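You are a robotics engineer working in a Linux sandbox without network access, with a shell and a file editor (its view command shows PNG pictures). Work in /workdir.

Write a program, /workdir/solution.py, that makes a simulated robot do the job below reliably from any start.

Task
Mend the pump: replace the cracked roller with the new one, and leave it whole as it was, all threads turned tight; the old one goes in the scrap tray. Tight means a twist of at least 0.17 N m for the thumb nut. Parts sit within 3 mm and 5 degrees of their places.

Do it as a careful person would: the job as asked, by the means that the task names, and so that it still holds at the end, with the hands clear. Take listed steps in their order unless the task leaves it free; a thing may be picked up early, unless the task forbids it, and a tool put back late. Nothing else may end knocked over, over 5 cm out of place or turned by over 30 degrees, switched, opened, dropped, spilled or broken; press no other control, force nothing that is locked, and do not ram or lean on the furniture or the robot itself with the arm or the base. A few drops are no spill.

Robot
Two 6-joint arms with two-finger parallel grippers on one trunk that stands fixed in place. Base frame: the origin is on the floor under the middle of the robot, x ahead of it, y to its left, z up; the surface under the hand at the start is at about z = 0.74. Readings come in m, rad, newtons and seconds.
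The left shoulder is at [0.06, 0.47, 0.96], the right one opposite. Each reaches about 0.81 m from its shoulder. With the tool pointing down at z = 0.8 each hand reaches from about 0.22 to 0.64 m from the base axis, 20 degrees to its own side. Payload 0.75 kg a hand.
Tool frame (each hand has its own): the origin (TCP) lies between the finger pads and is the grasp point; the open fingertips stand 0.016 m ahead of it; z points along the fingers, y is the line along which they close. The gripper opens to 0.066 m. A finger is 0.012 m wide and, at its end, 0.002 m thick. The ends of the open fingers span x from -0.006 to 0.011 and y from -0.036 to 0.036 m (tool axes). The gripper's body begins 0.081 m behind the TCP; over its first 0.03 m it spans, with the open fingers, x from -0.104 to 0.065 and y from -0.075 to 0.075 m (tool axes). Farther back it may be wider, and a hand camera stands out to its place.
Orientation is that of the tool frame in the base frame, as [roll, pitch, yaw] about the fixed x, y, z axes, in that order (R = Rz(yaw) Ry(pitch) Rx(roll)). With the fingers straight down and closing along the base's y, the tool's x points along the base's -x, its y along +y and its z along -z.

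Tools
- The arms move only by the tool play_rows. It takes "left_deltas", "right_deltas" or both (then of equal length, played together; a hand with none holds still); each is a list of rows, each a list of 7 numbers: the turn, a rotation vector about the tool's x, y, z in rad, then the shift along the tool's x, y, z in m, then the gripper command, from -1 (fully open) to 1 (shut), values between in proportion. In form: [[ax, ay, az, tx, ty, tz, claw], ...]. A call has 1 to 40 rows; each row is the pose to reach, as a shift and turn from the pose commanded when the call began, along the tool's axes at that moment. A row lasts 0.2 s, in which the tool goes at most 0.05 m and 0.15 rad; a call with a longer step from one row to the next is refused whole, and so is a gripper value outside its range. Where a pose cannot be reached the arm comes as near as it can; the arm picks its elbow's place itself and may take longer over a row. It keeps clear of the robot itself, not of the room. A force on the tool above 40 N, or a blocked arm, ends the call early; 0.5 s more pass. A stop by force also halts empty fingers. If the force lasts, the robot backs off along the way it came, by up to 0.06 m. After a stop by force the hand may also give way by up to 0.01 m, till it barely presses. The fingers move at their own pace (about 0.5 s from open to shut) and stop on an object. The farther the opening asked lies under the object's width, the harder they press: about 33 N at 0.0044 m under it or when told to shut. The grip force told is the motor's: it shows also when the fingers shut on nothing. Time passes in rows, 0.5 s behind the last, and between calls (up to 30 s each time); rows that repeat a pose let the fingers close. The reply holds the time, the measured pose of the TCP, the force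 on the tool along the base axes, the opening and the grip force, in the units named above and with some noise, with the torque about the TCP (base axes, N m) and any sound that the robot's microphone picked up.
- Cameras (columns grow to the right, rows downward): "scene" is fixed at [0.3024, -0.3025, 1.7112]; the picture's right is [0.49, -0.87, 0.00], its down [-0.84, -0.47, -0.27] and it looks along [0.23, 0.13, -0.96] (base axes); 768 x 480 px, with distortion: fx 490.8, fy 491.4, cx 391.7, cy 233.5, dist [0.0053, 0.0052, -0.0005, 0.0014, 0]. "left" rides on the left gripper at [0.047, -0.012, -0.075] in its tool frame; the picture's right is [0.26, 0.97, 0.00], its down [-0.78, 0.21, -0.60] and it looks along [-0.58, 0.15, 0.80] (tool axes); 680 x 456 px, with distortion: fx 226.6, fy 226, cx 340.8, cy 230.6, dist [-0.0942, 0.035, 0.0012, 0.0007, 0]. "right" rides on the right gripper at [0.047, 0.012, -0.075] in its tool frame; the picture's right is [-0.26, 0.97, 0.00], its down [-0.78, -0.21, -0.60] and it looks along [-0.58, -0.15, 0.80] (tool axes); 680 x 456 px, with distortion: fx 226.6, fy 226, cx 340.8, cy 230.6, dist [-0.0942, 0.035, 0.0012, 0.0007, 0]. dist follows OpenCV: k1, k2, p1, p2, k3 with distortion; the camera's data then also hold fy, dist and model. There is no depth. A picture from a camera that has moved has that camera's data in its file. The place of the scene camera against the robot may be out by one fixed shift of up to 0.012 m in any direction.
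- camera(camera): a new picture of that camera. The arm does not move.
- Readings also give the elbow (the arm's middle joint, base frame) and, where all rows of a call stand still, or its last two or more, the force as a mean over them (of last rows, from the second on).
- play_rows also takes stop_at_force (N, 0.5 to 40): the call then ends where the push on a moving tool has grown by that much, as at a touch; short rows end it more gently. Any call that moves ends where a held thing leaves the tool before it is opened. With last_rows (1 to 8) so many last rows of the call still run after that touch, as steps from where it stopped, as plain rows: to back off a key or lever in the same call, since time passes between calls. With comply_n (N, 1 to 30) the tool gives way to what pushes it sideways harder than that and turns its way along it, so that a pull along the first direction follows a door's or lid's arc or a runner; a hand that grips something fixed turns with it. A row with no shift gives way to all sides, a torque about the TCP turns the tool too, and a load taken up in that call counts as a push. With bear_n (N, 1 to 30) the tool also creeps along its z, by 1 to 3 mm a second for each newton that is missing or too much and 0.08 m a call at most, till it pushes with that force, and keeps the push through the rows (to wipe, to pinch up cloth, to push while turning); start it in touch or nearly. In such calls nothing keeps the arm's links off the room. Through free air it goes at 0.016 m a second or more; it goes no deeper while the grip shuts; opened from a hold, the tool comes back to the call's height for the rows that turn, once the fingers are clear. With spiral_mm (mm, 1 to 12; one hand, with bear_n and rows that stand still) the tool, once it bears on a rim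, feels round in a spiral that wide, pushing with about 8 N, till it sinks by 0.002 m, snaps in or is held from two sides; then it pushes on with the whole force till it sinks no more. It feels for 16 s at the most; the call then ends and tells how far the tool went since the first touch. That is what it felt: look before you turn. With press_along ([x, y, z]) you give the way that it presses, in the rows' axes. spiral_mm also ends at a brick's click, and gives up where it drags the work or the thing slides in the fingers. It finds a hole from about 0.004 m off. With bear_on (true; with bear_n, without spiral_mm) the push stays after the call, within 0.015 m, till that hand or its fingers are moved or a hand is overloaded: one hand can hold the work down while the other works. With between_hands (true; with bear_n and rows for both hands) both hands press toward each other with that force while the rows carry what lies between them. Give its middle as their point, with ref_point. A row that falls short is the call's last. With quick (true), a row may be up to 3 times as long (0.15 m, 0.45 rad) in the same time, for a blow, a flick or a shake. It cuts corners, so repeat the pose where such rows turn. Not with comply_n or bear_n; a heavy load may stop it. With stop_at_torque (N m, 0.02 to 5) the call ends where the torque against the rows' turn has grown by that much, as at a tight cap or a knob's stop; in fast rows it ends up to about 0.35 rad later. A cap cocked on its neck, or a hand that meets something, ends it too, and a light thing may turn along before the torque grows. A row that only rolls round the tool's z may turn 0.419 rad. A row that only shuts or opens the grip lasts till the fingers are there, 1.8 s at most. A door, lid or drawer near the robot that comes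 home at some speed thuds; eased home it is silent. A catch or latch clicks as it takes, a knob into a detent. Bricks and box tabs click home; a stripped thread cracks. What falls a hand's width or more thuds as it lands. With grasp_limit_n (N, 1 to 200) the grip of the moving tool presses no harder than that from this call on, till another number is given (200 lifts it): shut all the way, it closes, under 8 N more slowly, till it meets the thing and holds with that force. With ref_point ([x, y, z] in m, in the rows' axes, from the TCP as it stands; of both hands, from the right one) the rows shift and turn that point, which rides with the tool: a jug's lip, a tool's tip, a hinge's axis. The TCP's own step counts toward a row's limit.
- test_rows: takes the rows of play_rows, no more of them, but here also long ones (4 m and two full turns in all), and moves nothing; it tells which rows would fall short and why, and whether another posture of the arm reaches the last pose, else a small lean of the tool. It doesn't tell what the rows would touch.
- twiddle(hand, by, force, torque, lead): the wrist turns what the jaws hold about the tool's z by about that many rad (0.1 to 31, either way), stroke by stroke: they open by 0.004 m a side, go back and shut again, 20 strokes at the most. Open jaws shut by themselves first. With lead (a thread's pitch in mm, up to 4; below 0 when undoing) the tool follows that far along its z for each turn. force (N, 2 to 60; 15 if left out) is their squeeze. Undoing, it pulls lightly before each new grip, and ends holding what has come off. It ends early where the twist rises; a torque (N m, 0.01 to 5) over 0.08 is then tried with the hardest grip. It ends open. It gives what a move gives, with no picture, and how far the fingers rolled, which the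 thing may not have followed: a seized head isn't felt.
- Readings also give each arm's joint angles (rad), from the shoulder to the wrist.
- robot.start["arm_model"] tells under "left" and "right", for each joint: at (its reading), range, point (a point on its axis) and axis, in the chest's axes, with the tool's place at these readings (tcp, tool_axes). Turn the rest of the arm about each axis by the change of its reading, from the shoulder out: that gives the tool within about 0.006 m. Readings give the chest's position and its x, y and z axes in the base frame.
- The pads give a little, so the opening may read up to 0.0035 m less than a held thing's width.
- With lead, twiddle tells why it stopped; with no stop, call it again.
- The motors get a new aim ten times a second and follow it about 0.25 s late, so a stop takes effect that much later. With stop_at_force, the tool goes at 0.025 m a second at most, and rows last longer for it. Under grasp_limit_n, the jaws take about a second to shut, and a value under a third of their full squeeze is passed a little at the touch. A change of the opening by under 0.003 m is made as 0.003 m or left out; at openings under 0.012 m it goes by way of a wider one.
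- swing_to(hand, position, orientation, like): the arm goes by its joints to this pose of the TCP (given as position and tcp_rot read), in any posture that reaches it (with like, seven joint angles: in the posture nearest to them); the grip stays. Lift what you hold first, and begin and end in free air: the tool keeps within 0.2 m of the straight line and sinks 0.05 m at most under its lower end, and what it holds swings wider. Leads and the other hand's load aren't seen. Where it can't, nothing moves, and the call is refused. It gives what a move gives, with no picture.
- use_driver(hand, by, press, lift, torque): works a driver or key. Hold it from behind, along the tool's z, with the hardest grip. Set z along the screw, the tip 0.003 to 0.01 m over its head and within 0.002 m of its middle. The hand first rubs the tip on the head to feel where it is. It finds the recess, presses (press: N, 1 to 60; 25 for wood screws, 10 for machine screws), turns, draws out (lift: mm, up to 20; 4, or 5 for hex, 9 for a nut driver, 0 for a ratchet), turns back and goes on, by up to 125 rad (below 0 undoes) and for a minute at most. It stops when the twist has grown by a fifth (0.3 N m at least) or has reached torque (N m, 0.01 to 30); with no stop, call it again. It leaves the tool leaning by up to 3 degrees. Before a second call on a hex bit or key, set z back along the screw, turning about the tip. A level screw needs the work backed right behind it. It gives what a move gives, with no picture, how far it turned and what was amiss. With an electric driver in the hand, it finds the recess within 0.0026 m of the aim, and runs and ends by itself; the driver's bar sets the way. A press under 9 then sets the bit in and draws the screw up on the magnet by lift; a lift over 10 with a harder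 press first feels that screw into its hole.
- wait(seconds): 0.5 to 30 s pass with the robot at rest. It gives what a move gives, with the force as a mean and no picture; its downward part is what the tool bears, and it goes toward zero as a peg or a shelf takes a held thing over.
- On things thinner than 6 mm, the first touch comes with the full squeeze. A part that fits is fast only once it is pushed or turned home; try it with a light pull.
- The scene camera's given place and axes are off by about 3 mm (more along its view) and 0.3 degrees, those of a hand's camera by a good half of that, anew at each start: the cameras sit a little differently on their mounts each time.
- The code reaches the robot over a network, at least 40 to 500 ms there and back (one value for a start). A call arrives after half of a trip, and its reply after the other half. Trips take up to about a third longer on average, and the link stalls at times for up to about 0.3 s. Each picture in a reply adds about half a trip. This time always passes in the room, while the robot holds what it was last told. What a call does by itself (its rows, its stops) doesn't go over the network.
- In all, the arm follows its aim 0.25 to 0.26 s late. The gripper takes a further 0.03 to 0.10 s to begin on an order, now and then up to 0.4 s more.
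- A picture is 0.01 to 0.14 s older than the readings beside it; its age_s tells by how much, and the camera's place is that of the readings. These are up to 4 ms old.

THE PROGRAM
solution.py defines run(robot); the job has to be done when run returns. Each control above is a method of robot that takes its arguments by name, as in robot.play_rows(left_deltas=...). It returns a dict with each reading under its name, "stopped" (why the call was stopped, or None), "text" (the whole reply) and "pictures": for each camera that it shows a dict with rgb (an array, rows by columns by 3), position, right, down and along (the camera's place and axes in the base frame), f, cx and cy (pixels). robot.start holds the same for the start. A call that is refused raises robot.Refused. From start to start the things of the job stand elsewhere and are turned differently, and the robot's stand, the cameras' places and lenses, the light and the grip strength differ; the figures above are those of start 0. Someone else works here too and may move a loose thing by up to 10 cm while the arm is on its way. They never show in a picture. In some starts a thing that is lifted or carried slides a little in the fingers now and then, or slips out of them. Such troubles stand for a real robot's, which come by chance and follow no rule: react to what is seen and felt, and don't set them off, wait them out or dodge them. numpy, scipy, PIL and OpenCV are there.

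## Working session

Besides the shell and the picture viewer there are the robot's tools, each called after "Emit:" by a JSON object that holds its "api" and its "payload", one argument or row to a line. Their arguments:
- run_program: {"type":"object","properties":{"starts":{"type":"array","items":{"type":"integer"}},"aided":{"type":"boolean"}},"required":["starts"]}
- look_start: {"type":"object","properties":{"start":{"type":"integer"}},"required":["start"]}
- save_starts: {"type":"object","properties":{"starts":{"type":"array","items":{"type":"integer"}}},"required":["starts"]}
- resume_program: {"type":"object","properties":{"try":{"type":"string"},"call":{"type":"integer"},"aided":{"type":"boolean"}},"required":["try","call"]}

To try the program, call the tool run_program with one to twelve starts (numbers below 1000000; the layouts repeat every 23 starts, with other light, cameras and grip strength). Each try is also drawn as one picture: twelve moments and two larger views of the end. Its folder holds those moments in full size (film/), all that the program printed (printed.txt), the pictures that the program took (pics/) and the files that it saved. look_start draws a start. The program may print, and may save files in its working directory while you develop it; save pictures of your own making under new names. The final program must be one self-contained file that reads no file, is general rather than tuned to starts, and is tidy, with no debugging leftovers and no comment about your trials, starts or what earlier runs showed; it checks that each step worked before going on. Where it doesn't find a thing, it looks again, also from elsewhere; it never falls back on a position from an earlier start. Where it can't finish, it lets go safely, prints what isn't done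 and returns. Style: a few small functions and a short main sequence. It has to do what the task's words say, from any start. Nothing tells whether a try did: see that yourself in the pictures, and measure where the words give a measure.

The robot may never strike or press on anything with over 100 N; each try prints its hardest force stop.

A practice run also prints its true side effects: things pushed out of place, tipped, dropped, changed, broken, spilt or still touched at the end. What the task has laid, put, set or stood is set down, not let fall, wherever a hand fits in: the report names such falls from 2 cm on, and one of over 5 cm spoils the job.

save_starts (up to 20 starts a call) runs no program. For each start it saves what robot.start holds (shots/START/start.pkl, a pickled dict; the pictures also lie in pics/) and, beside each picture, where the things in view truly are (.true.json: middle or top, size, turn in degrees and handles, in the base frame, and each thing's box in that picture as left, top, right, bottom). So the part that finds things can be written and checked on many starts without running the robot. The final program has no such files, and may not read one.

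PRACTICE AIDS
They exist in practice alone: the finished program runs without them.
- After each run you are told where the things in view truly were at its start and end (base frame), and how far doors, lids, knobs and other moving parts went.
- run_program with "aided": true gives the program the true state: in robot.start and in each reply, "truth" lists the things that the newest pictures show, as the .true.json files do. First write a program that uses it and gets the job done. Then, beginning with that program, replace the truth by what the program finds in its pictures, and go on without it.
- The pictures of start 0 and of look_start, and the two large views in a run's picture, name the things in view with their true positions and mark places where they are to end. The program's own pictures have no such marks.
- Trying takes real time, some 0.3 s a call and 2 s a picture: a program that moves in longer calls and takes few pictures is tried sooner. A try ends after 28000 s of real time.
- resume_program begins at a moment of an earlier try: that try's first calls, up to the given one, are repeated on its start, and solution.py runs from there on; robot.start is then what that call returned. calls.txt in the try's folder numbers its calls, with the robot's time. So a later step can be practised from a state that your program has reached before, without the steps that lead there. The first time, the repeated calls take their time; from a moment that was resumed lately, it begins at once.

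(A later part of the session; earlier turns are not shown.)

```bash
cd /workdir && cat src/c_vision.py
```

```text
# ---------------------------------------------------------------- vision

WIDE = (14, 10, 6, 4, 3, 2, 2)  # how far edges are sought, in pixels, round by round
CELL = 0.002
BENCH = np.mgrid[0.17:0.78:CELL, -0.6:0.6:CELL, TABLE:TABLE:1j][..., 0].transpose(1, 2, 0)


def flat(points):
    return points[..., :2] / np.maximum(points[..., 2:], 1e-3)


class View:
    """A picture with its lens, and its camera's pose in the base frame."""

    def __init__(self, picture):
        self.image = cv2.GaussianBlur(picture["rgb"].astype(np.float32), (0, 0), 0.6)
        self.f = picture["f"]
        self.raw = {k: v for k, v in picture.items()}  # DBG
        self.lens = np.array([[self.f, 0, picture["cx"]], [0, picture.get("fy", self.f), picture["cy"]], [0, 0, 1]])
        self.dist = np.array(picture.get("dist", np.zeros(5)), float)
        axes = np.c_[picture["right"], picture["down"], picture["along"]]
        self.pose = frame(Rotation.from_matrix(axes).as_matrix(), picture["position"])

    def pixels(self, rays):
        x, y = rays[..., 0], rays[..., 1]
        k1, k2, p1, p2, k3 = self.dist
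        r = np.minimum(x * x + y * y, 5)
        gain = 1 + r * (k1 + r * (k2 + r * k3))
        bent = [x * gain + 2 * p1 * x * y + p2 * (r + 2 * x * x), y * gain + 2 * p2 * x * y + p1 * (r + 2 * y * y)]
        return np.stack(bent, -1) * self.lens.diagonal()[:2] + self.lens[:2, 2]

    def project(self, points):
        return self.pixels(flat(apply(inv(self.pose), points)))

    def shows(self, pixels):
        return ((pixels > 3) & (pixels < np.array(self.image.shape[1::-1]) - 4)).all(-1)

    def colours(self, pixels):
        pixels = np.clip(pixels, -9, 9999).astype(np.float32)
        return cv2.remap(self.image, pixels[..., 0], pixels[..., 1], cv2.INTER_CUBIC, borderMode=cv2.BORDER_REPLICATE)

    def averted(self, points):
        """Whether these points (camera frame) form a disc that does not show its face."""
        if len(points) != 48:
            return False
        across = points[24] - points[0]
        return np.cross(across, unit(points[36] - points[12])) @ points[0] * self.f > -3.5 * points[0] @ points[0]

    def outline(self, shape):
        """Visible points on a shape's outlines (camera frame), their normals in the picture and their edge kinds."""
        shape = [solid for solid in placed(shape, inv(self.pose)) if not self.averted(solid[0])]
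        hulls = []
        for points, _, _ in shape:
            hull = points[cv2.convexHull(flat(points).astype(np.float32), returnPoints=False)[:, 0]]
            sides = np.roll(flat(hull), -1, 0) - flat(hull)
            hulls.append((hull, norm(sides, axis=1), unit(sides[:, ::-1] * [1, -1])))
        found = [np.zeros((0, 6))]
        for (hull, lengths, normals), (_, layer, edge) in zip(hulls, shape):
            if edge == UNUSED or hull[:, 2].min() < 0.01:
                continue
            way_round = np.r_[0, np.cumsum(lengths)]
            at = np.linspace(0, way_round[-1], int(np.clip(way_round[-1] * self.f / 3, 10, 500)), endpoint=False)
            corners = np.c_[flat(hull), 1 / hull[:, 2]]
            x, y, near = (np.interp(at, way_round, np.r_[c, c[0]]) for c in corners.T)
            rays = np.c_[x, y]
            seen = self.shows(self.pixels(rays))
            for (other, _, outward), (_, other_layer, _) in zip(hulls, shape):
                if other is not hull and other_layer >= layer:
                    seen &= (rays @ outward.T - (flat(other) * outward).sum(1)).max(1) > 2.5 / self.f
            side = np.searchsorted(way_round, at, "right") - 1
            found.append(np.c_[rays / near[:, None], 1 / near, normals[side], np.full(len(at), edge)][seen])
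        found = np.vstack(found)
        return found[:, :3], found[:, 3:5], found[:, 5]

    def edges(self, rays, normals, kinds, reach):
        """The best edge within `reach` pixels along each normal, and how clear it is (0 to 1)."""
        steps = np.arange(-reach - 1, reach + 1.1, 0.5)
        lines = rays[:, None] + steps[:, None] * normals[:, None] / self.f
        beside = normals[:, None, ::-1] * [1, -1] / self.f
        colours = sum(self.colours(self.pixels(lines + k * beside)) for k in (-1, 0, 1)) / 3
        change = colours[:, 2:] - colours[:, :-2]
        slope = norm(change, axis=2) * ((kinds[:, None] == EITHER) | (change.sum(2) * kinds[:, None] > 0))
        before, peak, after, steps = slope[:, :-2], slope[:, 1:-1], slope[:, 2:], steps[2:-2]
        merit = peak * (peak > before) * (peak >= after) * np.exp(-0.7 * (steps / reach) ** 2)
        best = np.arange(len(rays)), merit.argmax(1)
        fine = (after - before)[best] / np.maximum((2 * peak - before - after)[best], 1e-6)
        offsets = steps[best[1]] + np.clip(fine, -1, 1) / 4
        return rays + normals * offsets[:, None] / self.f, np.clip((peak[best] - 3) / 10, 0, 1) * (merit[best] > 0)

    def fit(self, shape, pose, others, slack, reaches=WIDE[2:]):
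        """Move a shape from its likely pose onto the picture's edges; slack: how far it may go on its own six axes.

        Gives the pose, the share of the outline that lies on edges, and the fit's information matrix."""
        likely, prior = pose, np.diag(1 / np.square(slack))
        for reach in reaches:
            points, normals, kinds = self.outline(placed(shape, pose) + others)
            if len(points) < 12:
                return pose, 0.0, prior
            targets, clear = self.edges(flat(points), normals, kinds, reach)
            own = apply(inv(pose) @ self.pose, points)
            for _ in range(4):
                to_camera = inv(self.pose) @ pose
                points = apply(to_camera, own)
                miss = ((targets - flat(points)) * normals).sum(1) * self.f
                pull = np.c_[normals, -(normals * flat(points)).sum(1)] / points[:, 2:] * self.f @ to_camera[:3, :3]
                jacobian = np.c_[pull, np.cross(own, pull)]
                weighted = jacobian.T * clear / (1 + (4 * miss / reach) ** 2) ** 2
                information = weighted @ jacobian + prior
                step = np.linalg.solve(information, weighted @ miss - prior @ gap(inv(likely) @ pose, np.eye(4)))
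                pose = pose @ moved(np.eye(4), step)
        return pose, float(np.mean((abs(miss) < 1) * (clear > 0.2))), information

    def contrast(self, shape, poses, others):
        """How well the outline of a shape lies along edges of the picture, for many poses close to the first."""
        points, normals, kinds = self.outline(placed(shape, poses[0]) + others)
        if len(points) < 12:
            return np.zeros(len(poses))
        some = slice(None, None, len(points) // 200 + 1)
        moves = inv(self.pose) @ np.array(poses) @ inv(poses[0]) @ self.pose
        rays = flat(points[some] @ moves[:, :3, :3].transpose(0, 2, 1) + moves[:, None, :3, 3])
        out = normals[some] * 2 / self.f
        across, along = (self.colours(self.pixels(rays + d)) - self.colours(self.pixels(rays - d))
                         for d in (out, out[:, ::-1] * [1, -1]))
        right_way = (kinds[some] == EITHER) | (across.sum(2) * kinds[some] > 0)
        return (np.sqrt(norm(across, axis=2)) * right_way - np.sqrt(norm(along, axis=2))).mean(1)

    def search(self, shape, pose, others, reach, step, turns=(0,)):
        """The best of the poses on a level grid round the given one."""
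        grid = np.arange(-round(reach / step), round(reach / step) + 1) * step
        shifts = np.array([shift()] + [shift(x, y) for x in grid for y in grid])
        poses = [shifts @ pose @ turn(z=angle) for angle in turns]
        scores = np.concatenate([self.contrast(shape, group, others) for group in poses])
        return np.concatenate(poses)[scores.argmax()]

    def tones(self, points):
        """Redness, blueness and brightness (logarithmic) at a grid of points; NaN outside the picture."""
        rays = flat(apply(inv(self.pose), points))
        pixels = self.pixels(np.clip(rays, -3, 3))
        tones = np.log(np.maximum(self.colours(pixels), 0) + 10) @ [[1, 0, 1 / 3], [-1, -1, 1 / 3], [0, 1, 1 / 3]]
        return np.where(self.shows(pixels)[..., None], tones, np.nan)

    def patches(self, thing):
        """Places, the best first, where a patch of the thing's colour and size shows on the table."""
        grid = BENCH + UP * thing.height / 2
        tones = self.tones(grid)
        tones -= np.median(tones[tones[..., 2] >= np.nanquantile(tones[..., 2], 0.6)], axis=0)
        alike = np.nan_to_num(np.exp(-np.square((cv2.GaussianBlur(tones, (3, 3), 0) - thing.tone) / thing.spread).sum(2) / 2))
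        size = thing.radius / CELL
        inner, outer = (cv2.GaussianBlur(alike, (0, 0), k * size) for k in (0.5, 2))
        _, blobs, measures, _ = cv2.connectedComponentsWithStats((inner > 0.12).astype(np.uint8))
        merit = (inner - 1.1 * outer) * (measures[blobs, cv2.CC_STAT_AREA] < 18 * size ** 2) * (BENCH[..., 0] < 0.72)
        places = []
        while len(places) < 4 and merit.max() > 0.02:
            places.append(BENCH.reshape(-1, 3)[merit.argmax()])
            merit[norm(BENCH - places[-1], axis=2) < 2 * thing.radius] = 0
        return places

    def match(self, thing, place, others):
        """The way of lying near a place that suits the picture best, and how well it does."""
        fits = []
        for rest in thing.rests:
            step = 0.001 + 0.04 * thing.radius
            turns = np.arange(0, np.pi, 2 * step / thing.radius)
            pose = self.search(placed(thing.shape, rest), shift(*place), others, 10 * step, step, turns) @ rest
            slack = np.r_[0.005, 0.005, 0.005, 0.005 + 0.2 * abs(pose[2, :3])]
            fits.append(self.fit(thing.shape, pose, others, slack)[:2])
        return max(fits, key=lambda fit: fit[1])


class Thing:
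    """A shape that stands on its origin. Its tone is told against the table's; it can rest on so many sides."""

    def __init__(self, name, shape, tone, sides=1):
        self.name, self.shape, self.tone, self.pose = name, shape, np.array(tone), None
        self.opaque = [] if shape is COVER else shape
        self.points = np.vstack([solid[0] for solid in shape])
        self.radius, self.height = norm(self.points[:, :2], axis=1).max(), shape[0][0][:, 2].max()
        self.spread = np.r_[[0.012 + 0.25 * norm(tone[:2]) + 0.03 * abs(tone[2])] * 2, 0.3 + 0.15 * abs(tone[2])]
        tipped = [turn(x=k * np.pi / 2) @ shift(z=-self.height / 2) for k in range(1, sides)]
        self.rests = [shift()] + [shift(z=-self.foot(pose)) @ pose for pose in tipped]

    def foot(self, pose):
        return apply(pose, self.points)[:, 2].min()

    def rest(self, pose):
        """The way of resting that is nearest to a pose."""
        return max(self.rests, key=lambda rest: rest[2, :3] @ pose[2, :3])

    def resting(self, pose):
        """The pose into which the thing settles when it is let go."""
        base = pose @ inv(self.rest(pose))
        return shift(*base[:2, 3], self.foot(pose)) @ turn(z=bearing(base[:, 0])) @ self.rest(pose)
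```

```bash
cd /workdir && cat src/d_hand.py
```

```text
# ---------------------------------------------------------------- the arms

class Hand:
    """One arm. Its pose is that of the fingertips, with the errors of the readings learnt from views of the pump."""

    JOINTS = [0, 1, 3, 4, 5, 6]
    TIPS = shift(z=0.013)  # from the TCP
    WRIST, REACH = 0.213, 0.65  # the fingertips' distance from the wrist, and from the shoulder without much lean

    def __init__(self, robot, side):
        self.robot, self.side, self.sign = robot, side, 1 if side == "left" else -1
        model, chest = robot.start["arm_model"][side], np.array(robot.start["chest position"])
        self.zero, self.limits, points, axes = (np.array(model[key])[self.JOINTS] for key in ("at", "range", "point", "axis"))
        self.points, self.axes = points + chest, unit(axes)
        self.tool = frame(Rotation.from_matrix(np.transpose(model["tool_axes"])).as_matrix(), model["tcp"] + chest) @ self.TIPS
        self.errors = np.zeros(18)  # of the base, the joints and the tool
        self.doubt = np.diag(np.square([.012, .012, .002, .003, .003, .015] + [.01, .005, .007, .03, .03, .03]
                                       + [.001] * 3 + [.004] * 3))
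        self.lag = np.array([[-.002, -.045, -.010, -.0015, -.0025, -.003], [.003, -.006, -.004, .0025, .004, .004]])
        self.read(robot.start)
        self.aim, self.width = self.chain(self.q)[0], OPEN
        self.mount = inv(self.aim) @ View(robot.start["pictures"][side]).pose
        self.calibrated, self.stance = False, None

    def chain(self, q):
        """Pose and Jacobian at these joint angles, as the robot reckons them."""
        pose, axes, points = np.eye(4), [], []
        for axis, point, spin in zip(self.axes, self.points, rot(self.axes * (q - self.zero)[:, None])):
            axes.append(pose[:3, :3] @ axis)
            points.append(apply(pose, point))
            pose = pose @ frame(spin, point - spin @ point)
        pose = pose @ self.tool
        return pose, np.c_[np.cross(axes, pose[:3, 3] - np.array(points)), axes].T

    def true_chain(self, q):
        pose, jacobian = self.chain(q + self.errors[6:12])
        return moved(np.eye(4), self.errors[:6]) @ pose @ moved(np.eye(4), self.errors[12:]), jacobian

    def solve(self, chain, pose, q, joints=1, axes=1):
        for _ in range(40):
            reached, jacobian = chain(q)
            jacobian = (jacobian.T * axes).T * joints
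            step = np.linalg.solve(jacobian.T @ jacobian + 1e-6 * np.eye(6), jacobian.T @ gap(pose, reached))
            q = np.clip(q + step / max(1, abs(step).max() / 0.3), self.limits[:, 0] + 0.02, self.limits[:, 1] - 0.02)
            if abs(step).max() < 1e-5:
                break
        return q

    def angles(self, pose):
        heading = self.heading(pose)
        roll = wrap(heading - bearing(pose[:, 1]) + np.pi / 2)
        return self.solve(self.true_chain, pose, np.array([-self.sign * heading, 0.4, 1.4, 0, 1.2, -self.sign * roll]))

    def offset(self, q, way, yaw=0.0):
        """Joint angles a little way from q. Waist and elbow stay put, as they are too coarse for fine work."""
        pose = moved(self.true_chain(q)[0], np.r_[way, 0, 0, yaw])
        return self.solve(self.true_chain, pose, q, [0, 1, 0, 1, 1, 1], [1, 1, 1, 0, 0, 1])

    @property
    def pose(self):
        return self.true_chain(self.q)[0]

    @property
    def shoulder(self):
        return moved(np.eye(4), self.errors[:6]) @ shift(*self.points[1])

    def heading(self, pose):
        return bearing((pose - self.shoulder)[:, 3])

    def leaned(self, pose):
        """The pose, leaned as far as the arm needs to reach it with a bent elbow."""
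        for _ in range(100):
            back = self.shoulder[:3, 3] - apply(pose, -UP * self.WRIST)
            if norm(back) < 0.565 + 0.045 * min(tilt(pose), 0.5):
                break
            pose = moved(pose, np.r_[0, 0, 0, 0.01 * unit(np.cross(back, pose[:3, 2]))])
        return pose

    def learn(self, pose, spread):
        """Kalman step on the reading errors, from a pose that the camera measured. False if it is past belief."""
        reckoned, jacobian = self.true_chain(self.q)
        effect = np.c_[carry(frame(place=-reckoned[:3, 3])), jacobian, carry(frame(reckoned[:3, :3]))]
        creep = np.r_[pose[1, 3], -pose[0, 3], 0, 0, 0, 1, np.zeros(12)] * 0.005  # the pump may have turned a little
        self.doubt += np.outer(creep, creep) + np.diag(np.square([6e-4, 6e-4, 2e-4, 0, 0, 0] + [5e-4] * 3 + [2e-3] * 3 + [0] * 6))
        miss, weight = gap(pose, reckoned), inv(effect @ self.doubt @ effect.T + spread)
        print('chi', int(miss @ weight @ miss))  # DBG
        if miss @ weight @ miss > 80:
            return False
        gain = self.doubt @ effect.T @ weight
        self.errors += gain @ miss
        self.doubt -= gain @ effect @ self.doubt
        return True

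    def read(self, reply):
        get = lambda name: np.array(reply[f"{self.side}_{name}"])
        told = frame(Rotation.from_euler("xyz", get("tcp_rot")).as_matrix(), get("position")) @ self.TIPS
        q = get("joint angles")[self.JOINTS]
        pose, jacobian = self.chain(q)
        weighted = jacobian.T * [100, 100, 100, 1, 1, 1]
        self.q = q + np.linalg.solve(weighted @ jacobian + np.eye(6), weighted @ gap(told, pose))
        self.opening, self.twist = float(get("opening")), -get("moment") @ told[:3, 2]
        self.reply, self.force, self.moment = reply, get("ft_force"), get("moment")  # DBG

    def look(self):
        view = View(self.robot.camera(camera=self.side)["pictures"][self.side])
        view.pose = self.pose @ self.mount
        return view

    def fingers(self):
        return placed(finger_shape(self.opening), self.pose, used=False)

    def see_fingers(self):
        """Find out where the camera sits against the fingertips."""
        view, shape = self.look(), finger_shape(self.opening)
        pose, quality, _ = view.fit(shape, view.search(shape, self.pose, [], 0.006, 0.001), [], [0.005] * 3 + [1e-4] * 3)
        print(self.side, 'fingers', mm(gap(inv(self.pose) @ pose, shift())), round(quality, 2)); show(view, placed(shape, pose), 'fingers')  # DBG
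        if quality > 0.5:
            self.mount = inv(pose) @ view.pose

    def swing(self, pose):
        """Go to a pose that is told in full, so that the aim is known from here on."""
        tcp = pose @ inv(self.TIPS)
        angles = Rotation.from_matrix(tcp[:3, :3]).as_euler("xyz")
        self.read(self.robot.swing_to(hand=self.side, position=tcp[:3, 3].tolist(), orientation=angles.tolist()))
        self.aim = pose

    def play(self, rows, **options):
        """Play rows of turn, shift and opening."""
        rows = np.array(rows, float)
        self.aim = self.aim @ inv(self.TIPS) @ frame(rot(rows[-1, :3]), rows[-1, 3:6]) @ self.TIPS
        self.width, rows[:, 6] = rows[-1, 6], 1 - 2 * rows[:, 6] / OPEN
        reply = self.robot.play_rows(**{f"{self.side}_deltas": rows.tolist()}, **options)
        self.read(reply)
        if reply["stopped"] or "out of reach" in reply["text"]:
            self.aim = self.chain(self.q)[0]
            raise Trouble(reply["stopped"] or "the place is out of reach")

    def rows_needed(self, start, end, metres, radians):
        pace = np.array([self.chain(q)[1] @ (end - start) for q in np.linspace(start, end, 3)])
        return int(max(norm(pace[:, :3], axis=1).max() / metres, norm(pace[:, 3:], axis=1).max() / radians)) + 1

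    def go(self, *stations, speed=0.12, free=True, haste=1, **options):
        """Go through joint angles. Each joint's aim leads by what its friction holds back, which is learnt in free air."""
        q, aims = self.q, [self.solve(self.chain, self.aim, self.q)]
        lead = aims[0] - q
        for station in stations:
            way, count = station - q, self.rows_needed(q, station, 0.2 * speed, 0.1 * haste)
            for _ in range(count):
                q = q + way / count
                lead += (np.where(way > 0, self.lag[1], self.lag[0]) - lead) * np.minimum(abs(way) / count / 0.002, 1)
                aims += list(np.linspace(aims[-1], q + lead, self.rows_needed(aims[-1], q + lead, 0.045, 0.14 * haste) + 1)[1:])
        lead[1] = self.lag[:, 1].mean()  # else the shoulder creeps on
        aims = [self.chain(aim)[0] for aim in aims + [aims[-1], aims[-1], q + lead]]
        for first in range(0, len(aims), 40):
            steps = [self.TIPS @ inv(self.aim) @ aim @ inv(self.TIPS) for aim in aims[first:first + 40]]
            self.play([[*rotvec(step), *step[:3, 3], self.width] for step in steps], quick=haste > 1, **options)
        MOVES.append((self.side, q, way, lead, self.q, free, speed))  # DBG
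        if free and abs(way[1]) > 0.002:
            self.lag[int(way[1] > 0), 1] += np.clip(0.6 * (q - self.q)[1], -0.008, 0.008)

    def slide(self, way, yaw=0.0, free=True):
        self.go(self.offset(self.q, way, yaw), speed=0.04, free=free)

    def settle(self, pose, tolerance, height_tolerance=0.0025):
        """Close in on a pose near by, urging the joints on where they stick."""
        miss, urge = gap(pose, self.pose), 0
        for _ in range(6):
            print('    miss', mm(miss))  # DBG
            way = miss[:3] * [1, 1, abs(miss[2]) > height_tolerance]
            if norm(way) < tolerance and abs(miss[5]) < 12 * tolerance:
                break
            self.slide(way + urge * unit(way), miss[5])
            before, miss = miss, gap(pose, self.pose)
            urge = urge + 0.0006 if norm((miss - before)[:3]) < 0.0003 else 0
        if norm(miss[:3]) > 0.008:
            raise Trouble("something is in the fingers' way")

    def above(self, pose):
        return self.angles(self.leaned(shift(z=TRAVEL - pose[2, 3]) @ pose))

    def hover(self, pose, height=0.025):
        """Travel to a place from which the shoulder can lower the tool to this pose."""
        q = self.angles(self.leaned(pose))
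        self.go(self.above(self.pose), self.above(pose), self.offset(q, UP * (height + 0.02)), self.offset(q, UP * height))

    def rise(self):
        self.go(self.above(self.pose))
        self.swing(self.aim)

    def park(self):
        self.swing(shift(0.33, 0.48 * self.sign, 0.96) @ downward(0))

    def grip(self, width):
        self.play([[0] * 6 + [width]] * 2, grasp_limit_n=HARD)

    def take_stance(self):
        """Get ready to turn an upright thing. Gives how far the hand can turn either way.

        A hand that is nearly upright just rolls its wrist. One that leans has to swing round the thing, and leans more for that."""
        lean = tilt(self.pose)
        self.stance = None if lean < 0.12 else self.pose @ turn(y=-0.12)
        return 2.8 if self.stance is None else np.arccos(lean / (lean + 0.12))

    def wind(self, place, angle, width, force=HARD):
        """Set the fingers' opening, then turn about a place to this angle, clockwise from the stance."""
        if self.stance is None:
            by = angle + self.sign * self.solve(self.chain, self.aim, self.q)[5]
            self.play([[0, 0, step, 0, 0, 0, width] for step in np.linspace(0, by, int(abs(by) / 0.41) + 2)], grasp_limit_n=force)
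        else:
            now, self.width = wrap(bearing(self.stance[:, 1]) - bearing(self.pose[:, 1])), width
            steps = np.linspace(now, angle, int(abs(angle - now) / 0.27) + 2)[1:]
            stations = [self.angles(frame(rot(-UP * step) @ self.stance[:3, :3], place)) for step in steps]
            self.go(*stations, free=width > 0, haste=3, grasp_limit_n=force)
```

```bash
cd /workdir && head -c 28000 src/e_job.py
```

```text
# ---------------------------------------------------------------- the job

TRIES, GENTLE = 5, 10  # tries at a step, and the grip that spins a nut
TIGHT, LOOSE, PITCH = 0.111, 0.117, 0.001  # a nut's heights on the pump, and its way in one turn
LOOKOUTS = [np.array([x, side * y, TABLE]) for side in (1, -1)
            for x, y in ((0.6, 0.15), (0.6, 0.35), (0.42, 0.4), (0.42, 0.2), (0.26, 0.25), (0.26, 0.05))]


class Part(Thing):
    """A loose part of the pump, which comes free `rise` above its seat.

    The fingers take it `hold` above its foot, and at its seat up to `play` rad off square (0: it is not round)."""

    def __init__(self, name, shape, tone, sides, seat, rise, hold, play):
        super().__init__(name, shape, tone, sides)
        self.seat, self.rise, self.hold, self.play = shift(seat[0] / 1000, 0, seat[1]), rise, hold, play

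    def grasp(self, hand, pose):
        """The tool's pose in the part's frame, to take it from above as it stands or lies at `pose`."""
        hold, play, square = (self.hold, self.play, 0) if upright(pose) else (self.height / 2, 0, np.pi / 2)
        off = wrap(hand.heading(pose) - bearing(pose[:, 0]) - square, np.pi)
        tool = hand.leaned(shift(*apply(pose, UP * hold)) @ downward(hand.heading(pose) - off + np.clip(off, -play, play)))
        return inv(pose) @ tool @ shift(z=0.003 - 0.008 * tilt(tool))

    def span(self, held):
        """An opening that clears the part."""
        return min(np.ptp(apply(inv(held), self.shape[0][0])[:, 1]) + 0.013, OPEN)


class Bench:
    """What is known of the things on the table. One hand works at a time, while the other is parked."""

    def __init__(self, robot):
        self.robot = robot
        self.hands = [Hand(robot, "left"), Hand(robot, "right")]
        self.pump = Thing("pump", HOUSING, (-0.11, 0.22, -0.78))
        self.tray = Thing("scrap tray", TRAY, (0.89, 0.11, -0.75))
        self.board = Thing("spares board", BOARD, (-0.56, 0.15, -0.5))
        self.nuts = [Part("thumb nut", NUT, (-0.07, 0.19, -1.45), 4, (way * STUD_X, TIGHT), 0.006, 0.011, 2) for way in (1, -1)]
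        self.cover = Part("cover", COVER, (-0.07, 0.07, -0.3), 1, (0, 0.075), 0.016, 0.044, 0)
        self.bridge = Part("bridge", BRIDGE, (0.57, -0.38, -0.8), 2, (0, 0.0944), 0.009, 0.007, 0)
        self.old = Part("cracked roller", ROLLER, (0.22, -0.3, -0.75), 2, (PIN_X, 0.066), 0.037, 0.02, 0.6)
        self.new = Part("new roller", ROLLER, (-0.03, 0.09, 0), 2, (PIN_X, 0.066), 0.037, 0.02, 0.6)
        self.mounted = [self.old, self.bridge, self.cover, *self.nuts]
        self.things = [self.pump, self.tray, self.board, self.new, *self.mounted]
        self.hand, self.load, self.held = self.hands[0], None, None  # held: the tool's pose in the load's frame

    def seat(self, part):
        return self.pump.pose @ part.seat

    def nearest(self, pose, wanted=None):
        """The hand for a place: the wanted one if it reaches there, else the nearer one."""
        if wanted and apart(wanted.shoulder, pose) < Hand.REACH:
            return wanted
        return min(self.hands, key=lambda hand: apart(hand.shoulder, pose))

    def use(self, hand):
        if hand is not self.hand:
            self.hand.park()
            self.hand = hand
        if not hand.calibrated and self.pump.pose is not None:
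            self.face(self.pump.pose)
            self.sight()
            hand.calibrated = True

    def face(self, pose):
        """Bring the hand's camera over a place, or as near as it goes."""
        hand, reach = self.hand, np.clip(apart(self.hand.shoulder, pose) - 0.01, 0.26, 0.62)
        place = apply(hand.shoulder @ turn(z=hand.heading(pose)), [reach, 0, 0])
        hand.width = hand.width if self.load else OPEN
        hand.go(hand.above(hand.pose), hand.above(shift(*place) @ downward(hand.heading(pose))))

    def hiding(self, but=None):
        """The fingers and their load, which hide things from the hand's camera."""
        if self.load in (None, but):
            return self.hand.fingers()
        return self.hand.fingers() + placed(self.load.opaque, self.hand.pose @ inv(self.held), 30, False)

    def sight(self):
        """Look at the pump, and learn from it where the hand truly is, or else where the pump has slid to."""
        hand, likely = self.hand, self.pump.pose
        view, others, slack = hand.look(), self.hiding(), [0.01] * 3 + [0.05] * 3
        shape = HOUSING + sum((placed(part.opaque, part.seat, 5, False) for part in self.mounted), [])
        pose, quality, information = view.fit(shape, likely, others, slack)
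        if quality < 0.85:
            pose = view.search(shape, likely, others, 0.04, 0.002, np.linspace(-0.12, 0.12, 7))
            pose, quality, information = view.fit(shape, pose, others, slack, WIDE)
        measured = likely @ inv(pose) @ hand.pose
        print('  sight', mm(gap(measured, hand.pose)), round(quality, 2), end=' '); quality < .9 and show(view, placed(shape, pose) + others, 'sight') is None  # DBG
        if quality < 0.65:
            raise Trouble("the pump is not where it was")
        lever = carry(shift(*-measured[:3, 3]) @ likely)
        if not hand.learn(measured, 4 * lever @ inv(information) @ lever.T + np.diag([1e-8] * 3 + [1e-6] * 3)):
            self.place_pump(pose, likely)
        view.pose = hand.pose @ hand.mount
        return view

    def place_pump(self, pose, before):
        """Take the pump to stand level at this pose, and the same way round as before."""
        yaw = bearing(before[:, 0]) + wrap(bearing(pose[:, 0]) - bearing(before[:, 0]), np.pi)
        self.pump.pose = shift(*pose[:2, 3], TABLE) @ turn(z=yaw)
        print('PUMP', mm(gap(self.pump.pose, shift())))  # DBG

    def measure(self, part, view, likely):
        """Where a part is in a close view."""
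        others = self.hiding(part)
        pose, quality, _ = view.fit(part.shape, likely, others, np.r_[[0.002] * 3, 0.01 + 0.03 * abs(likely[2, :3])])
        for start in (likely, view.search(part.shape, likely, others, 0.012, 0.001)):
            other, merit, _ = view.fit(part.shape, start, others, [0.004] * 3 + [0.1] * 3, WIDE)
            if merit > quality + 0.12:
                pose, quality = other, merit
        print('  measure', part.name, mm(gap(pose, likely)), round(quality, 2)); show(view, placed(part.shape, pose) + others, part.name[:3]); LOG.append((part.name, _N[0], view.raw, view.pose, likely, pose, others, self.robot.last.get('truth'), self.pump.pose))  # DBG
        if quality < (0.55 if part.opaque else 0.35):
            raise Trouble(f"the {part.name} is not where it should be")
        return pose

    def overview(self):
        self.hand.park()
        return View(self.robot.camera(camera="scene")["pictures"]["scene"])

    def close_view(self, pose):
        self.use(self.hand if self.load else self.nearest(pose, self.hand))
        self.face(pose)
        return self.hand.look()

    def views(self, thing):
        """Ever more views in which a thing may show: where it was, where its colour shows, and all over the table."""
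        if thing.pose is not None:
            yield self.close_view(thing.pose)
        overview = self.overview()
        if not isinstance(thing, Part):
            yield overview
        for place in overview.patches(thing) + LOOKOUTS:
            yield self.close_view(shift(*place))

    def find(self, thing):
        for view in self.views(thing):
            others = self.hiding() + ([] if thing is self.pump else placed(HOUSING, self.pump.pose, 10, False))
            places = [place for place in view.patches(thing) if view.f * thing.radius > 7 * norm(place - view.pose[:3, 3])]
            pose, quality = max((view.match(thing, place, others) for place in places), key=lambda fit: fit[1], default=(None, 0))
            print(' find', thing.name, len(places), round(quality, 2), quality and mm(gap(pose, shift()))); show(view, quality and placed(thing.shape, pose) + others, 'find'); LOG.append(('find ' + thing.name, _N[0], view.raw, view.pose, None, pose, others, self.robot.last.get('truth'), self.pump.pose))  # DBG
            if quality > 0.7:
                thing.pose = pose
                return
        raise Trouble(f"the {thing.name} is nowhere to be seen")

    def find_pump(self):
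        before, self.pump.pose = self.pump.pose, None
        try:
            self.find(self.pump)
            self.place_pump(self.pump.pose, shift() if before is None else before)
        except Trouble:
            self.pump.pose = before
            raise

    def free_spot(self, part, hands, least_reach):
        """A place on the table with room for a part and the fingers, which all these hands reach."""
        places = BENCH[::5, ::5].reshape(-1, 3)
        away = lambda pose: norm(places[:, :2] - pose[:2, 3], axis=1)
        reach = np.array([away(hand.shoulder) for hand in hands])
        fit = (reach.min(0) > least_reach) & (reach.max(0) < 0.575) & (places[:, 0] > 0.285) & (abs(places[:, 1]) < 0.5)
        room = np.min([away(thing.pose) - thing.radius - part.radius - 0.04 * (thing is self.pump) for thing in self.things
                       if thing.pose is not None and thing not in (part, *self.mounted)], axis=0)
        merit = np.minimum(room, 0.05) - 0.1 * away(shift(0.33, 0.28 * np.mean([hand.sign for hand in hands])))
        return shift(*places[fit][merit[fit].argmax()])


class Job(Bench):
    """The work. Each step raises Trouble if its check fails, and can be begun again after `recover`."""

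    def check_hold(self, view):
        """See how the load sits in the fingers now."""
        if self.hand.opening < EMPTY:
            raise Trouble(f"the {self.load.name} has slipped out")
        self.held = inv(self.measure(self.load, view, self.hand.pose @ inv(self.held))) @ self.hand.pose

    def reach_for(self, part, held):
        """Bring the open fingers round a part."""
        hand, mounted = self.hand, part in self.mounted
        hand.width = part.span(held)
        hand.hover((self.seat(part) if mounted else part.pose) @ held)
        view = self.sight() if mounted else hand.look()
        part.pose = self.seat(part) if mounted else self.measure(part, view, part.pose)
        hand.settle(part.pose @ held, 0.001)

    def take(self, part, held):
        hand = self.hand
        self.reach_for(part, held)
        hand.grip(0)
        state(hand, 'gripped')  # DBG
        gripped, missed = hand.pose, hand.opening < EMPTY
        hand.slide(UP * (part.rise + 0.014), free=False)
        if hand.pose[2, 3] < gripped[2, 3] + part.rise:
            raise Trouble(f"the {part.name} does not come free")
        if part in self.mounted:
            self.mounted.remove(part)
        if missed:
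            raise Trouble(f"the fingers missed the {part.name}")
        self.load, self.held = part, inv(part.pose) @ gripped
        with suppress(Trouble):
            self.check_hold(hand.look())

    def let_go(self):
        hand, part = self.hand, self.load
        part.pose, self.load = hand.pose @ inv(self.held), None
        hand.grip(part.span(self.held))
        hand.slide(UP * 0.03)

    def put(self, pose):
        """Set the load down."""
        hand, part = self.hand, self.load
        hand.hover(pose @ self.held, 0.015)
        with suppress(Trouble):
            self.check_hold(hand.look())
        if hand.opening < EMPTY:
            raise Trouble(f"the {part.name} has slipped out")
        hand.slide(UP * (part.foot(pose) - part.foot(hand.pose @ inv(self.held)) - 0.004), free=False)
        state(hand, 'down'); print(mm(gap(hand.pose @ inv(self.held), pose)))  # DBG
        self.let_go()
        part.pose = self.measure(part, hand.look(), part.resting(part.pose))

    def set_aside(self, *others):
        """Set the load on a free spot, in reach of other hands too. If it lies, its top points at the shoulder."""
        hand, part = self.hand, self.load
        rest = part.rest(part.pose)
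        spot = self.free_spot(part, {hand, *others}, 0.35 if upright(rest) else 0.5)
        back = (turn(z=0.4) @ rest)[:, 2] if abs(rest[2, 2]) < 0.7 else (rest @ self.held)[:, 0]
        self.put(spot @ turn(z=hand.heading(spot) - bearing(-back)) @ rest)

    def tip_up(self, part):
        """Give a part a quarter turn: take it aslant, and set it down aslant with the wrist rolled half round."""
        middle, heading = shift(*apply(part.pose, UP * part.height / 2)), self.hand.heading(part.pose)
        off = wrap(heading - bearing(part.pose[:, 0]) - np.pi / 2, np.pi)
        self.take(part, inv(part.pose) @ middle @ downward(heading - off) @ turn(y=-0.8) @ shift(z=0.002))
        pose = middle @ downward(heading + 2.7) @ turn(y=0.68) @ inv(self.held)
        self.put(shift(z=TABLE - part.foot(pose)) @ pose)

    def bring(self, part, hand):
        """See to it that a loose part stands upright in reach of a hand."""
        for _ in range(4):
            if part.pose is not None:
                self.use(self.nearest(part.pose, hand))
            self.find(part)
            if upright(part.pose) and 0.33 < apart(hand.shoulder, part.pose) < Hand.REACH:
                return
            self.use(self.nearest(part.pose, self.hand))
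            if upright(part.pose):
                self.square_up(part)
            self.take(part, part.grasp(self.hand, part.pose))
            self.set_aside(hand)
            if not upright(part.pose):
                self.tip_up(part)
        raise Trouble(f"the {part.name} does not stand in reach")

    def square_up(self, part, held=downward(0)):
        """Of the poses that an upright part's symmetry allows, choose the one that lets the hand face it."""
        angle = self.hand.heading(part.pose) - bearing(-(part.pose @ held)[:, 0])
        part.pose = part.pose @ turn(z=angle if part.play else angle - wrap(angle, np.pi))

    def hand_for(self, part):
        """The hand that takes a part to where it belongs."""
        if part is self.old:
            return self.nearest(self.tray.pose)
        return self.nearest(self.pump.pose, self.nearest(part.pose) if part is self.new else None)

    def fetch(self, part, goal):
        """Get a part into the hand that serves its goal, held as that goal needs it."""
        hand = self.hand_for(part)
        if part in self.mounted:
            self.use(self.nearest(self.pump.pose, hand))
            self.take(part, part.grasp(self.hand, self.seat(part)))
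            if self.hand is hand:
                return
            self.set_aside(hand)
        self.bring(part, hand)
        self.use(hand)
        held = part.grasp(hand, goal)
        self.square_up(part, held)
        self.take(part, held)

    def press_home(self, part):
        """Lower the load onto its seat, ever more firmly where it sticks once it is in. True if it gets there."""
        hand, push, before = self.hand, 0.003, 1
        while push < 0.02:
            miss = gap(self.seat(part), hand.pose @ inv(self.held))
            left = -miss[2]
            print('  press', mm(miss), hand.force)  # DBG
            if left > before - 0.001:
                if left < 0.0025:
                    self.check_hold(self.sight())
                    return (hand.pose @ inv(self.held) - self.seat(part))[2, 3] < 0.003
                if left > part.rise - 0.003:
                    break
                push += 0.005
            before = left
            try:
                hand.slide(np.r_[miss[:2], -min(left, 0.009) - push], free=False)
            except Trouble:
                break
        return False

    def mount(self, part):
        self.fetch(part, self.seat(part))
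        hand = self.hand
        hand.hover(self.seat(part) @ self.held, part.rise + 0.014)
        for k in range(8):
            self.check_hold(self.sight())
            aside = apply(turn(z=2.4 * k), [0.0005 * np.sqrt(k), 0, part.rise + 0.005])
            entry = shift(*aside) @ self.seat(part) @ self.held
            hand.go(hand.angles(entry), speed=0.04)
            hand.settle(entry, 0.0005)
            if self.press_home(part):
                break
            hand.slide(UP * (entry[2, 3] - hand.pose[2, 3] + 0.008), free=False)
        else:
            raise Trouble(f"the {part.name} does not go onto its seat")
        self.mounted.append(part)
        self.let_go()
        self.check_seat(part)

    def check_seat(self, part):
        view = self.sight()
        pose = inv(self.seat(part)) @ self.measure(part, view, self.seat(part))
        if norm(pose[:3, 3]) > 0.0028 or tilt(pose) > 0.08:
            raise Trouble(f"the {part.name} does not sit as it should")

    def set_to(self, nut):
        """Bring the fingers round a nut on the pump. Gives the widest sweep that the arm has there."""
        self.use(self.nearest(self.seat(nut)))
        self.reach_for(nut, nut.grasp(self.hand, self.seat(nut)))
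        return self.hand.take_stance()

    def stroke(self, nut, sweep, force):
        """Swing back with open fingers, grip the nut and turn it from -sweep to sweep. Gives the twist at the end."""
        hand, hold, height = self.hand, UP * 0.0075, nut.seat[2, 3] - PITCH * sweep / np.pi
        hand.wind(apply(nut.pose, hold), -sweep, 0.036)
        with suppress(Trouble):
            nut.pose = self.measure(nut, hand.look(), shift(*nut.pose[:3, 3]))
        miss = apply(nut.pose, hold) - hand.pose[:3, 3]
        print('    miss', mm(np.r_[miss, 0, 0, 0]))  # DBG
        if norm(miss[:2]) > 0.0025 or abs(miss[2]) > 0.004:
            hand.settle(shift(*miss) @ hand.pose, 0.002, 0.0035)
        nut.seat[2, 3] = min(nut.seat[2, 3], height)  # the safe guess, should the stroke be cut short
        hand.wind(hand.pose[:3, 3], sweep, 0, force)
        state(hand, f'stroke {sweep:.2f} twist {hand.twist:.2f}'); print([(o['centre'][2], o['yaw']) for o in LOG[-1][7] or [] if 'nut' in o['name'] and norm(o['centre'] - nut.pose[:3, 3]) < .03])  # DBG
        if hand.opening < 0.018:
            raise Trouble("the fingers lost the thumb nut")
        nut.seat[2, 3] = max(height, TIGHT)
        return hand.twist

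    def unscrew(self, nut):
        """Spin a nut up, and off its thread in short strokes, which do not cock it on the stud."""
        widest = self.set_to(nut)
        self.stroke(nut, -0.4, HARD)
        while (left := (LOOSE - nut.seat[2, 3]) / PITCH * np.pi) > -1.2:
            self.stroke(nut, -np.clip(left - 0.4, 0.55, widest), GENTLE)
        self.leave(nut)

    def tighten(self, nut):
        """Spin a nut down, then feel for its seat in short strokes, and go on till the twist has been firm."""
        widest = self.set_to(nut)
        twist, firmness = self.stroke(nut, 0.25, HARD), 0
        while twist < 0.17 and (left := (nut.seat[2, 3] - TIGHT) / PITCH * np.pi) > 0.9:
            self.stroke(nut, min(left - 0.6, widest), GENTLE)
        for _ in range(30):
            twist = self.stroke(nut, 0.08 if twist > 0.12 else 0.25, HARD)
            firmness += np.clip(twist - 0.21, 0, 0.1)
            if firmness > 0.13:
                return self.leave(nut)
        self.leave(nut)
        raise Trouble("the thumb nut does not get tight")

    def leave(self, nut):
        """Draw the fingers off a nut, and check that it has come as far as it was turned."""
        hand, nut.seat[2, 3] = self.hand, min(nut.seat[2, 3], LOOSE)
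        hand.wind(hand.pose[:3, 3], 0, 0.038)
        hand.slide(UP * 0.035)
        height = self.measure(nut, self.sight(), self.seat(nut))[2, 3] - TABLE
        hand.rise()
        if abs(height - nut.seat[2, 3]) > 0.0025:
            nut.seat[2, 3] = np.clip(height - PITCH, TIGHT, LOOSE)
            raise Trouble("the thumb nut has not followed the fingers")

    def look_round(self):
        for hand in self.hands:
            hand.park()
            hand.see_fingers()
        self.find_pump()
        self.find(self.tray)
        for place in self.overview().patches(self.board)[:1]:
            self.board.pose = self.new.pose = shift(*place)

    def lay_ready(self):
        self.find(self.new)
        self.bring(self.new, self.hand_for(self.new))

    def take_off(self, part):
        if part in self.mounted:
            if part in self.nuts:
                self.unscrew(part)
            self.fetch(part, self.seat(part))
            self.set_aside()
        else:
            self.find(part)

    def spot_crack(self):
        """The cracked roller is the one that has gone brown."""
        self.use(self.nearest(self.pump.pose))
        self.face(self.pump.pose)
        tops = np.array([disc(7.5, 94, x) for x in (-PIN_X, PIN_X)])
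        brown = np.median(self.sight().tones(apply(self.pump.pose, tops)) @ [1, -1, 0], axis=1)
        print('brown', brown)  # DBG
        if not abs(brown[1] - brown[0]) > 0.2:
            raise Trouble("the rollers look alike")
        self.old.seat = self.new.seat = shift(np.sign(brown[1] - brown[0]) * PIN_X / 1000, 0, 0.066)

    def in_tray(self):
        self.find(self.tray)
        self.find(self.old)
        middle = apply(inv(self.tray.pose) @ self.old.pose, UP * self.old.height / 2)
        return (abs(middle) < [0.06, 0.045, 0.03]).all()

    def scrap(self):
        if self.old in self.mounted or not self.in_tray():
            self.fetch(self.old, self.tray.pose)
            self.find(self.tray)
            spot = shift(*self.tray.pose[:2, 3], TABLE + 0.004)
            self.put(spot @ turn(z=self.hand.heading(spot) - bearing(-self.held[:, 0])))

    def recover(self):
        """Come clear with empty fingers, whatever was going on."""
        hand, part = self.hand, self.load
        if part or hand.opening > EMPTY:
            hand.grip(0 if part else min(hand.opening + 0.012, max(hand.width, 0.037)))
        if part and hand.opening < EMPTY:
            part.pose, self.load = hand.pose @ inv(self.held), None
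            if apart(part.pose, self.seat(part)) < 0.005:
                self.mounted.append(part)
        if hand.pose[2, 3] < TRAVEL - 0.02:
            hand.slide(UP * 0.04, free=False)
        hand.rise()
        if self.load:
            self.set_aside()

    def attempt(self, step, *arguments):
        for again in range(TRIES):
            try:
                if again:
                    self.recover()
                    self.find_pump()
                step(*arguments)
                return True
            except (Trouble, self.robot.Refused) as trouble:
                print(f"Trouble: {trouble}.")
                state(self.hand, 'trouble'); truth(self.robot)  # DBG
        return False

    def steps(self):
        yield "find the pump and the scrap tray", self.look_round
        yield "lay the new roller ready", self.lay_ready
        for part in (*self.nuts, self.cover, self.bridge):
            yield f"take off the {part.name}", self.take_off, part
        yield "tell which roller is cracked", self.spot_crack
        yield "put it in the scrap tray", self.scrap
        for part in (self.new, self.bridge, self.cover):
            yield f"mount the {part.name}", self.mount, part
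        for nut in self.nuts:
            yield "set a thumb nut on", self.mount, nut
            yield "turn it tight", self.tighten, nut
        yield "check the scrap tray", self.scrap
```

```bash
cd /workdir && tail -c +28001 src/e_job.py
```

```text
(no output)
```

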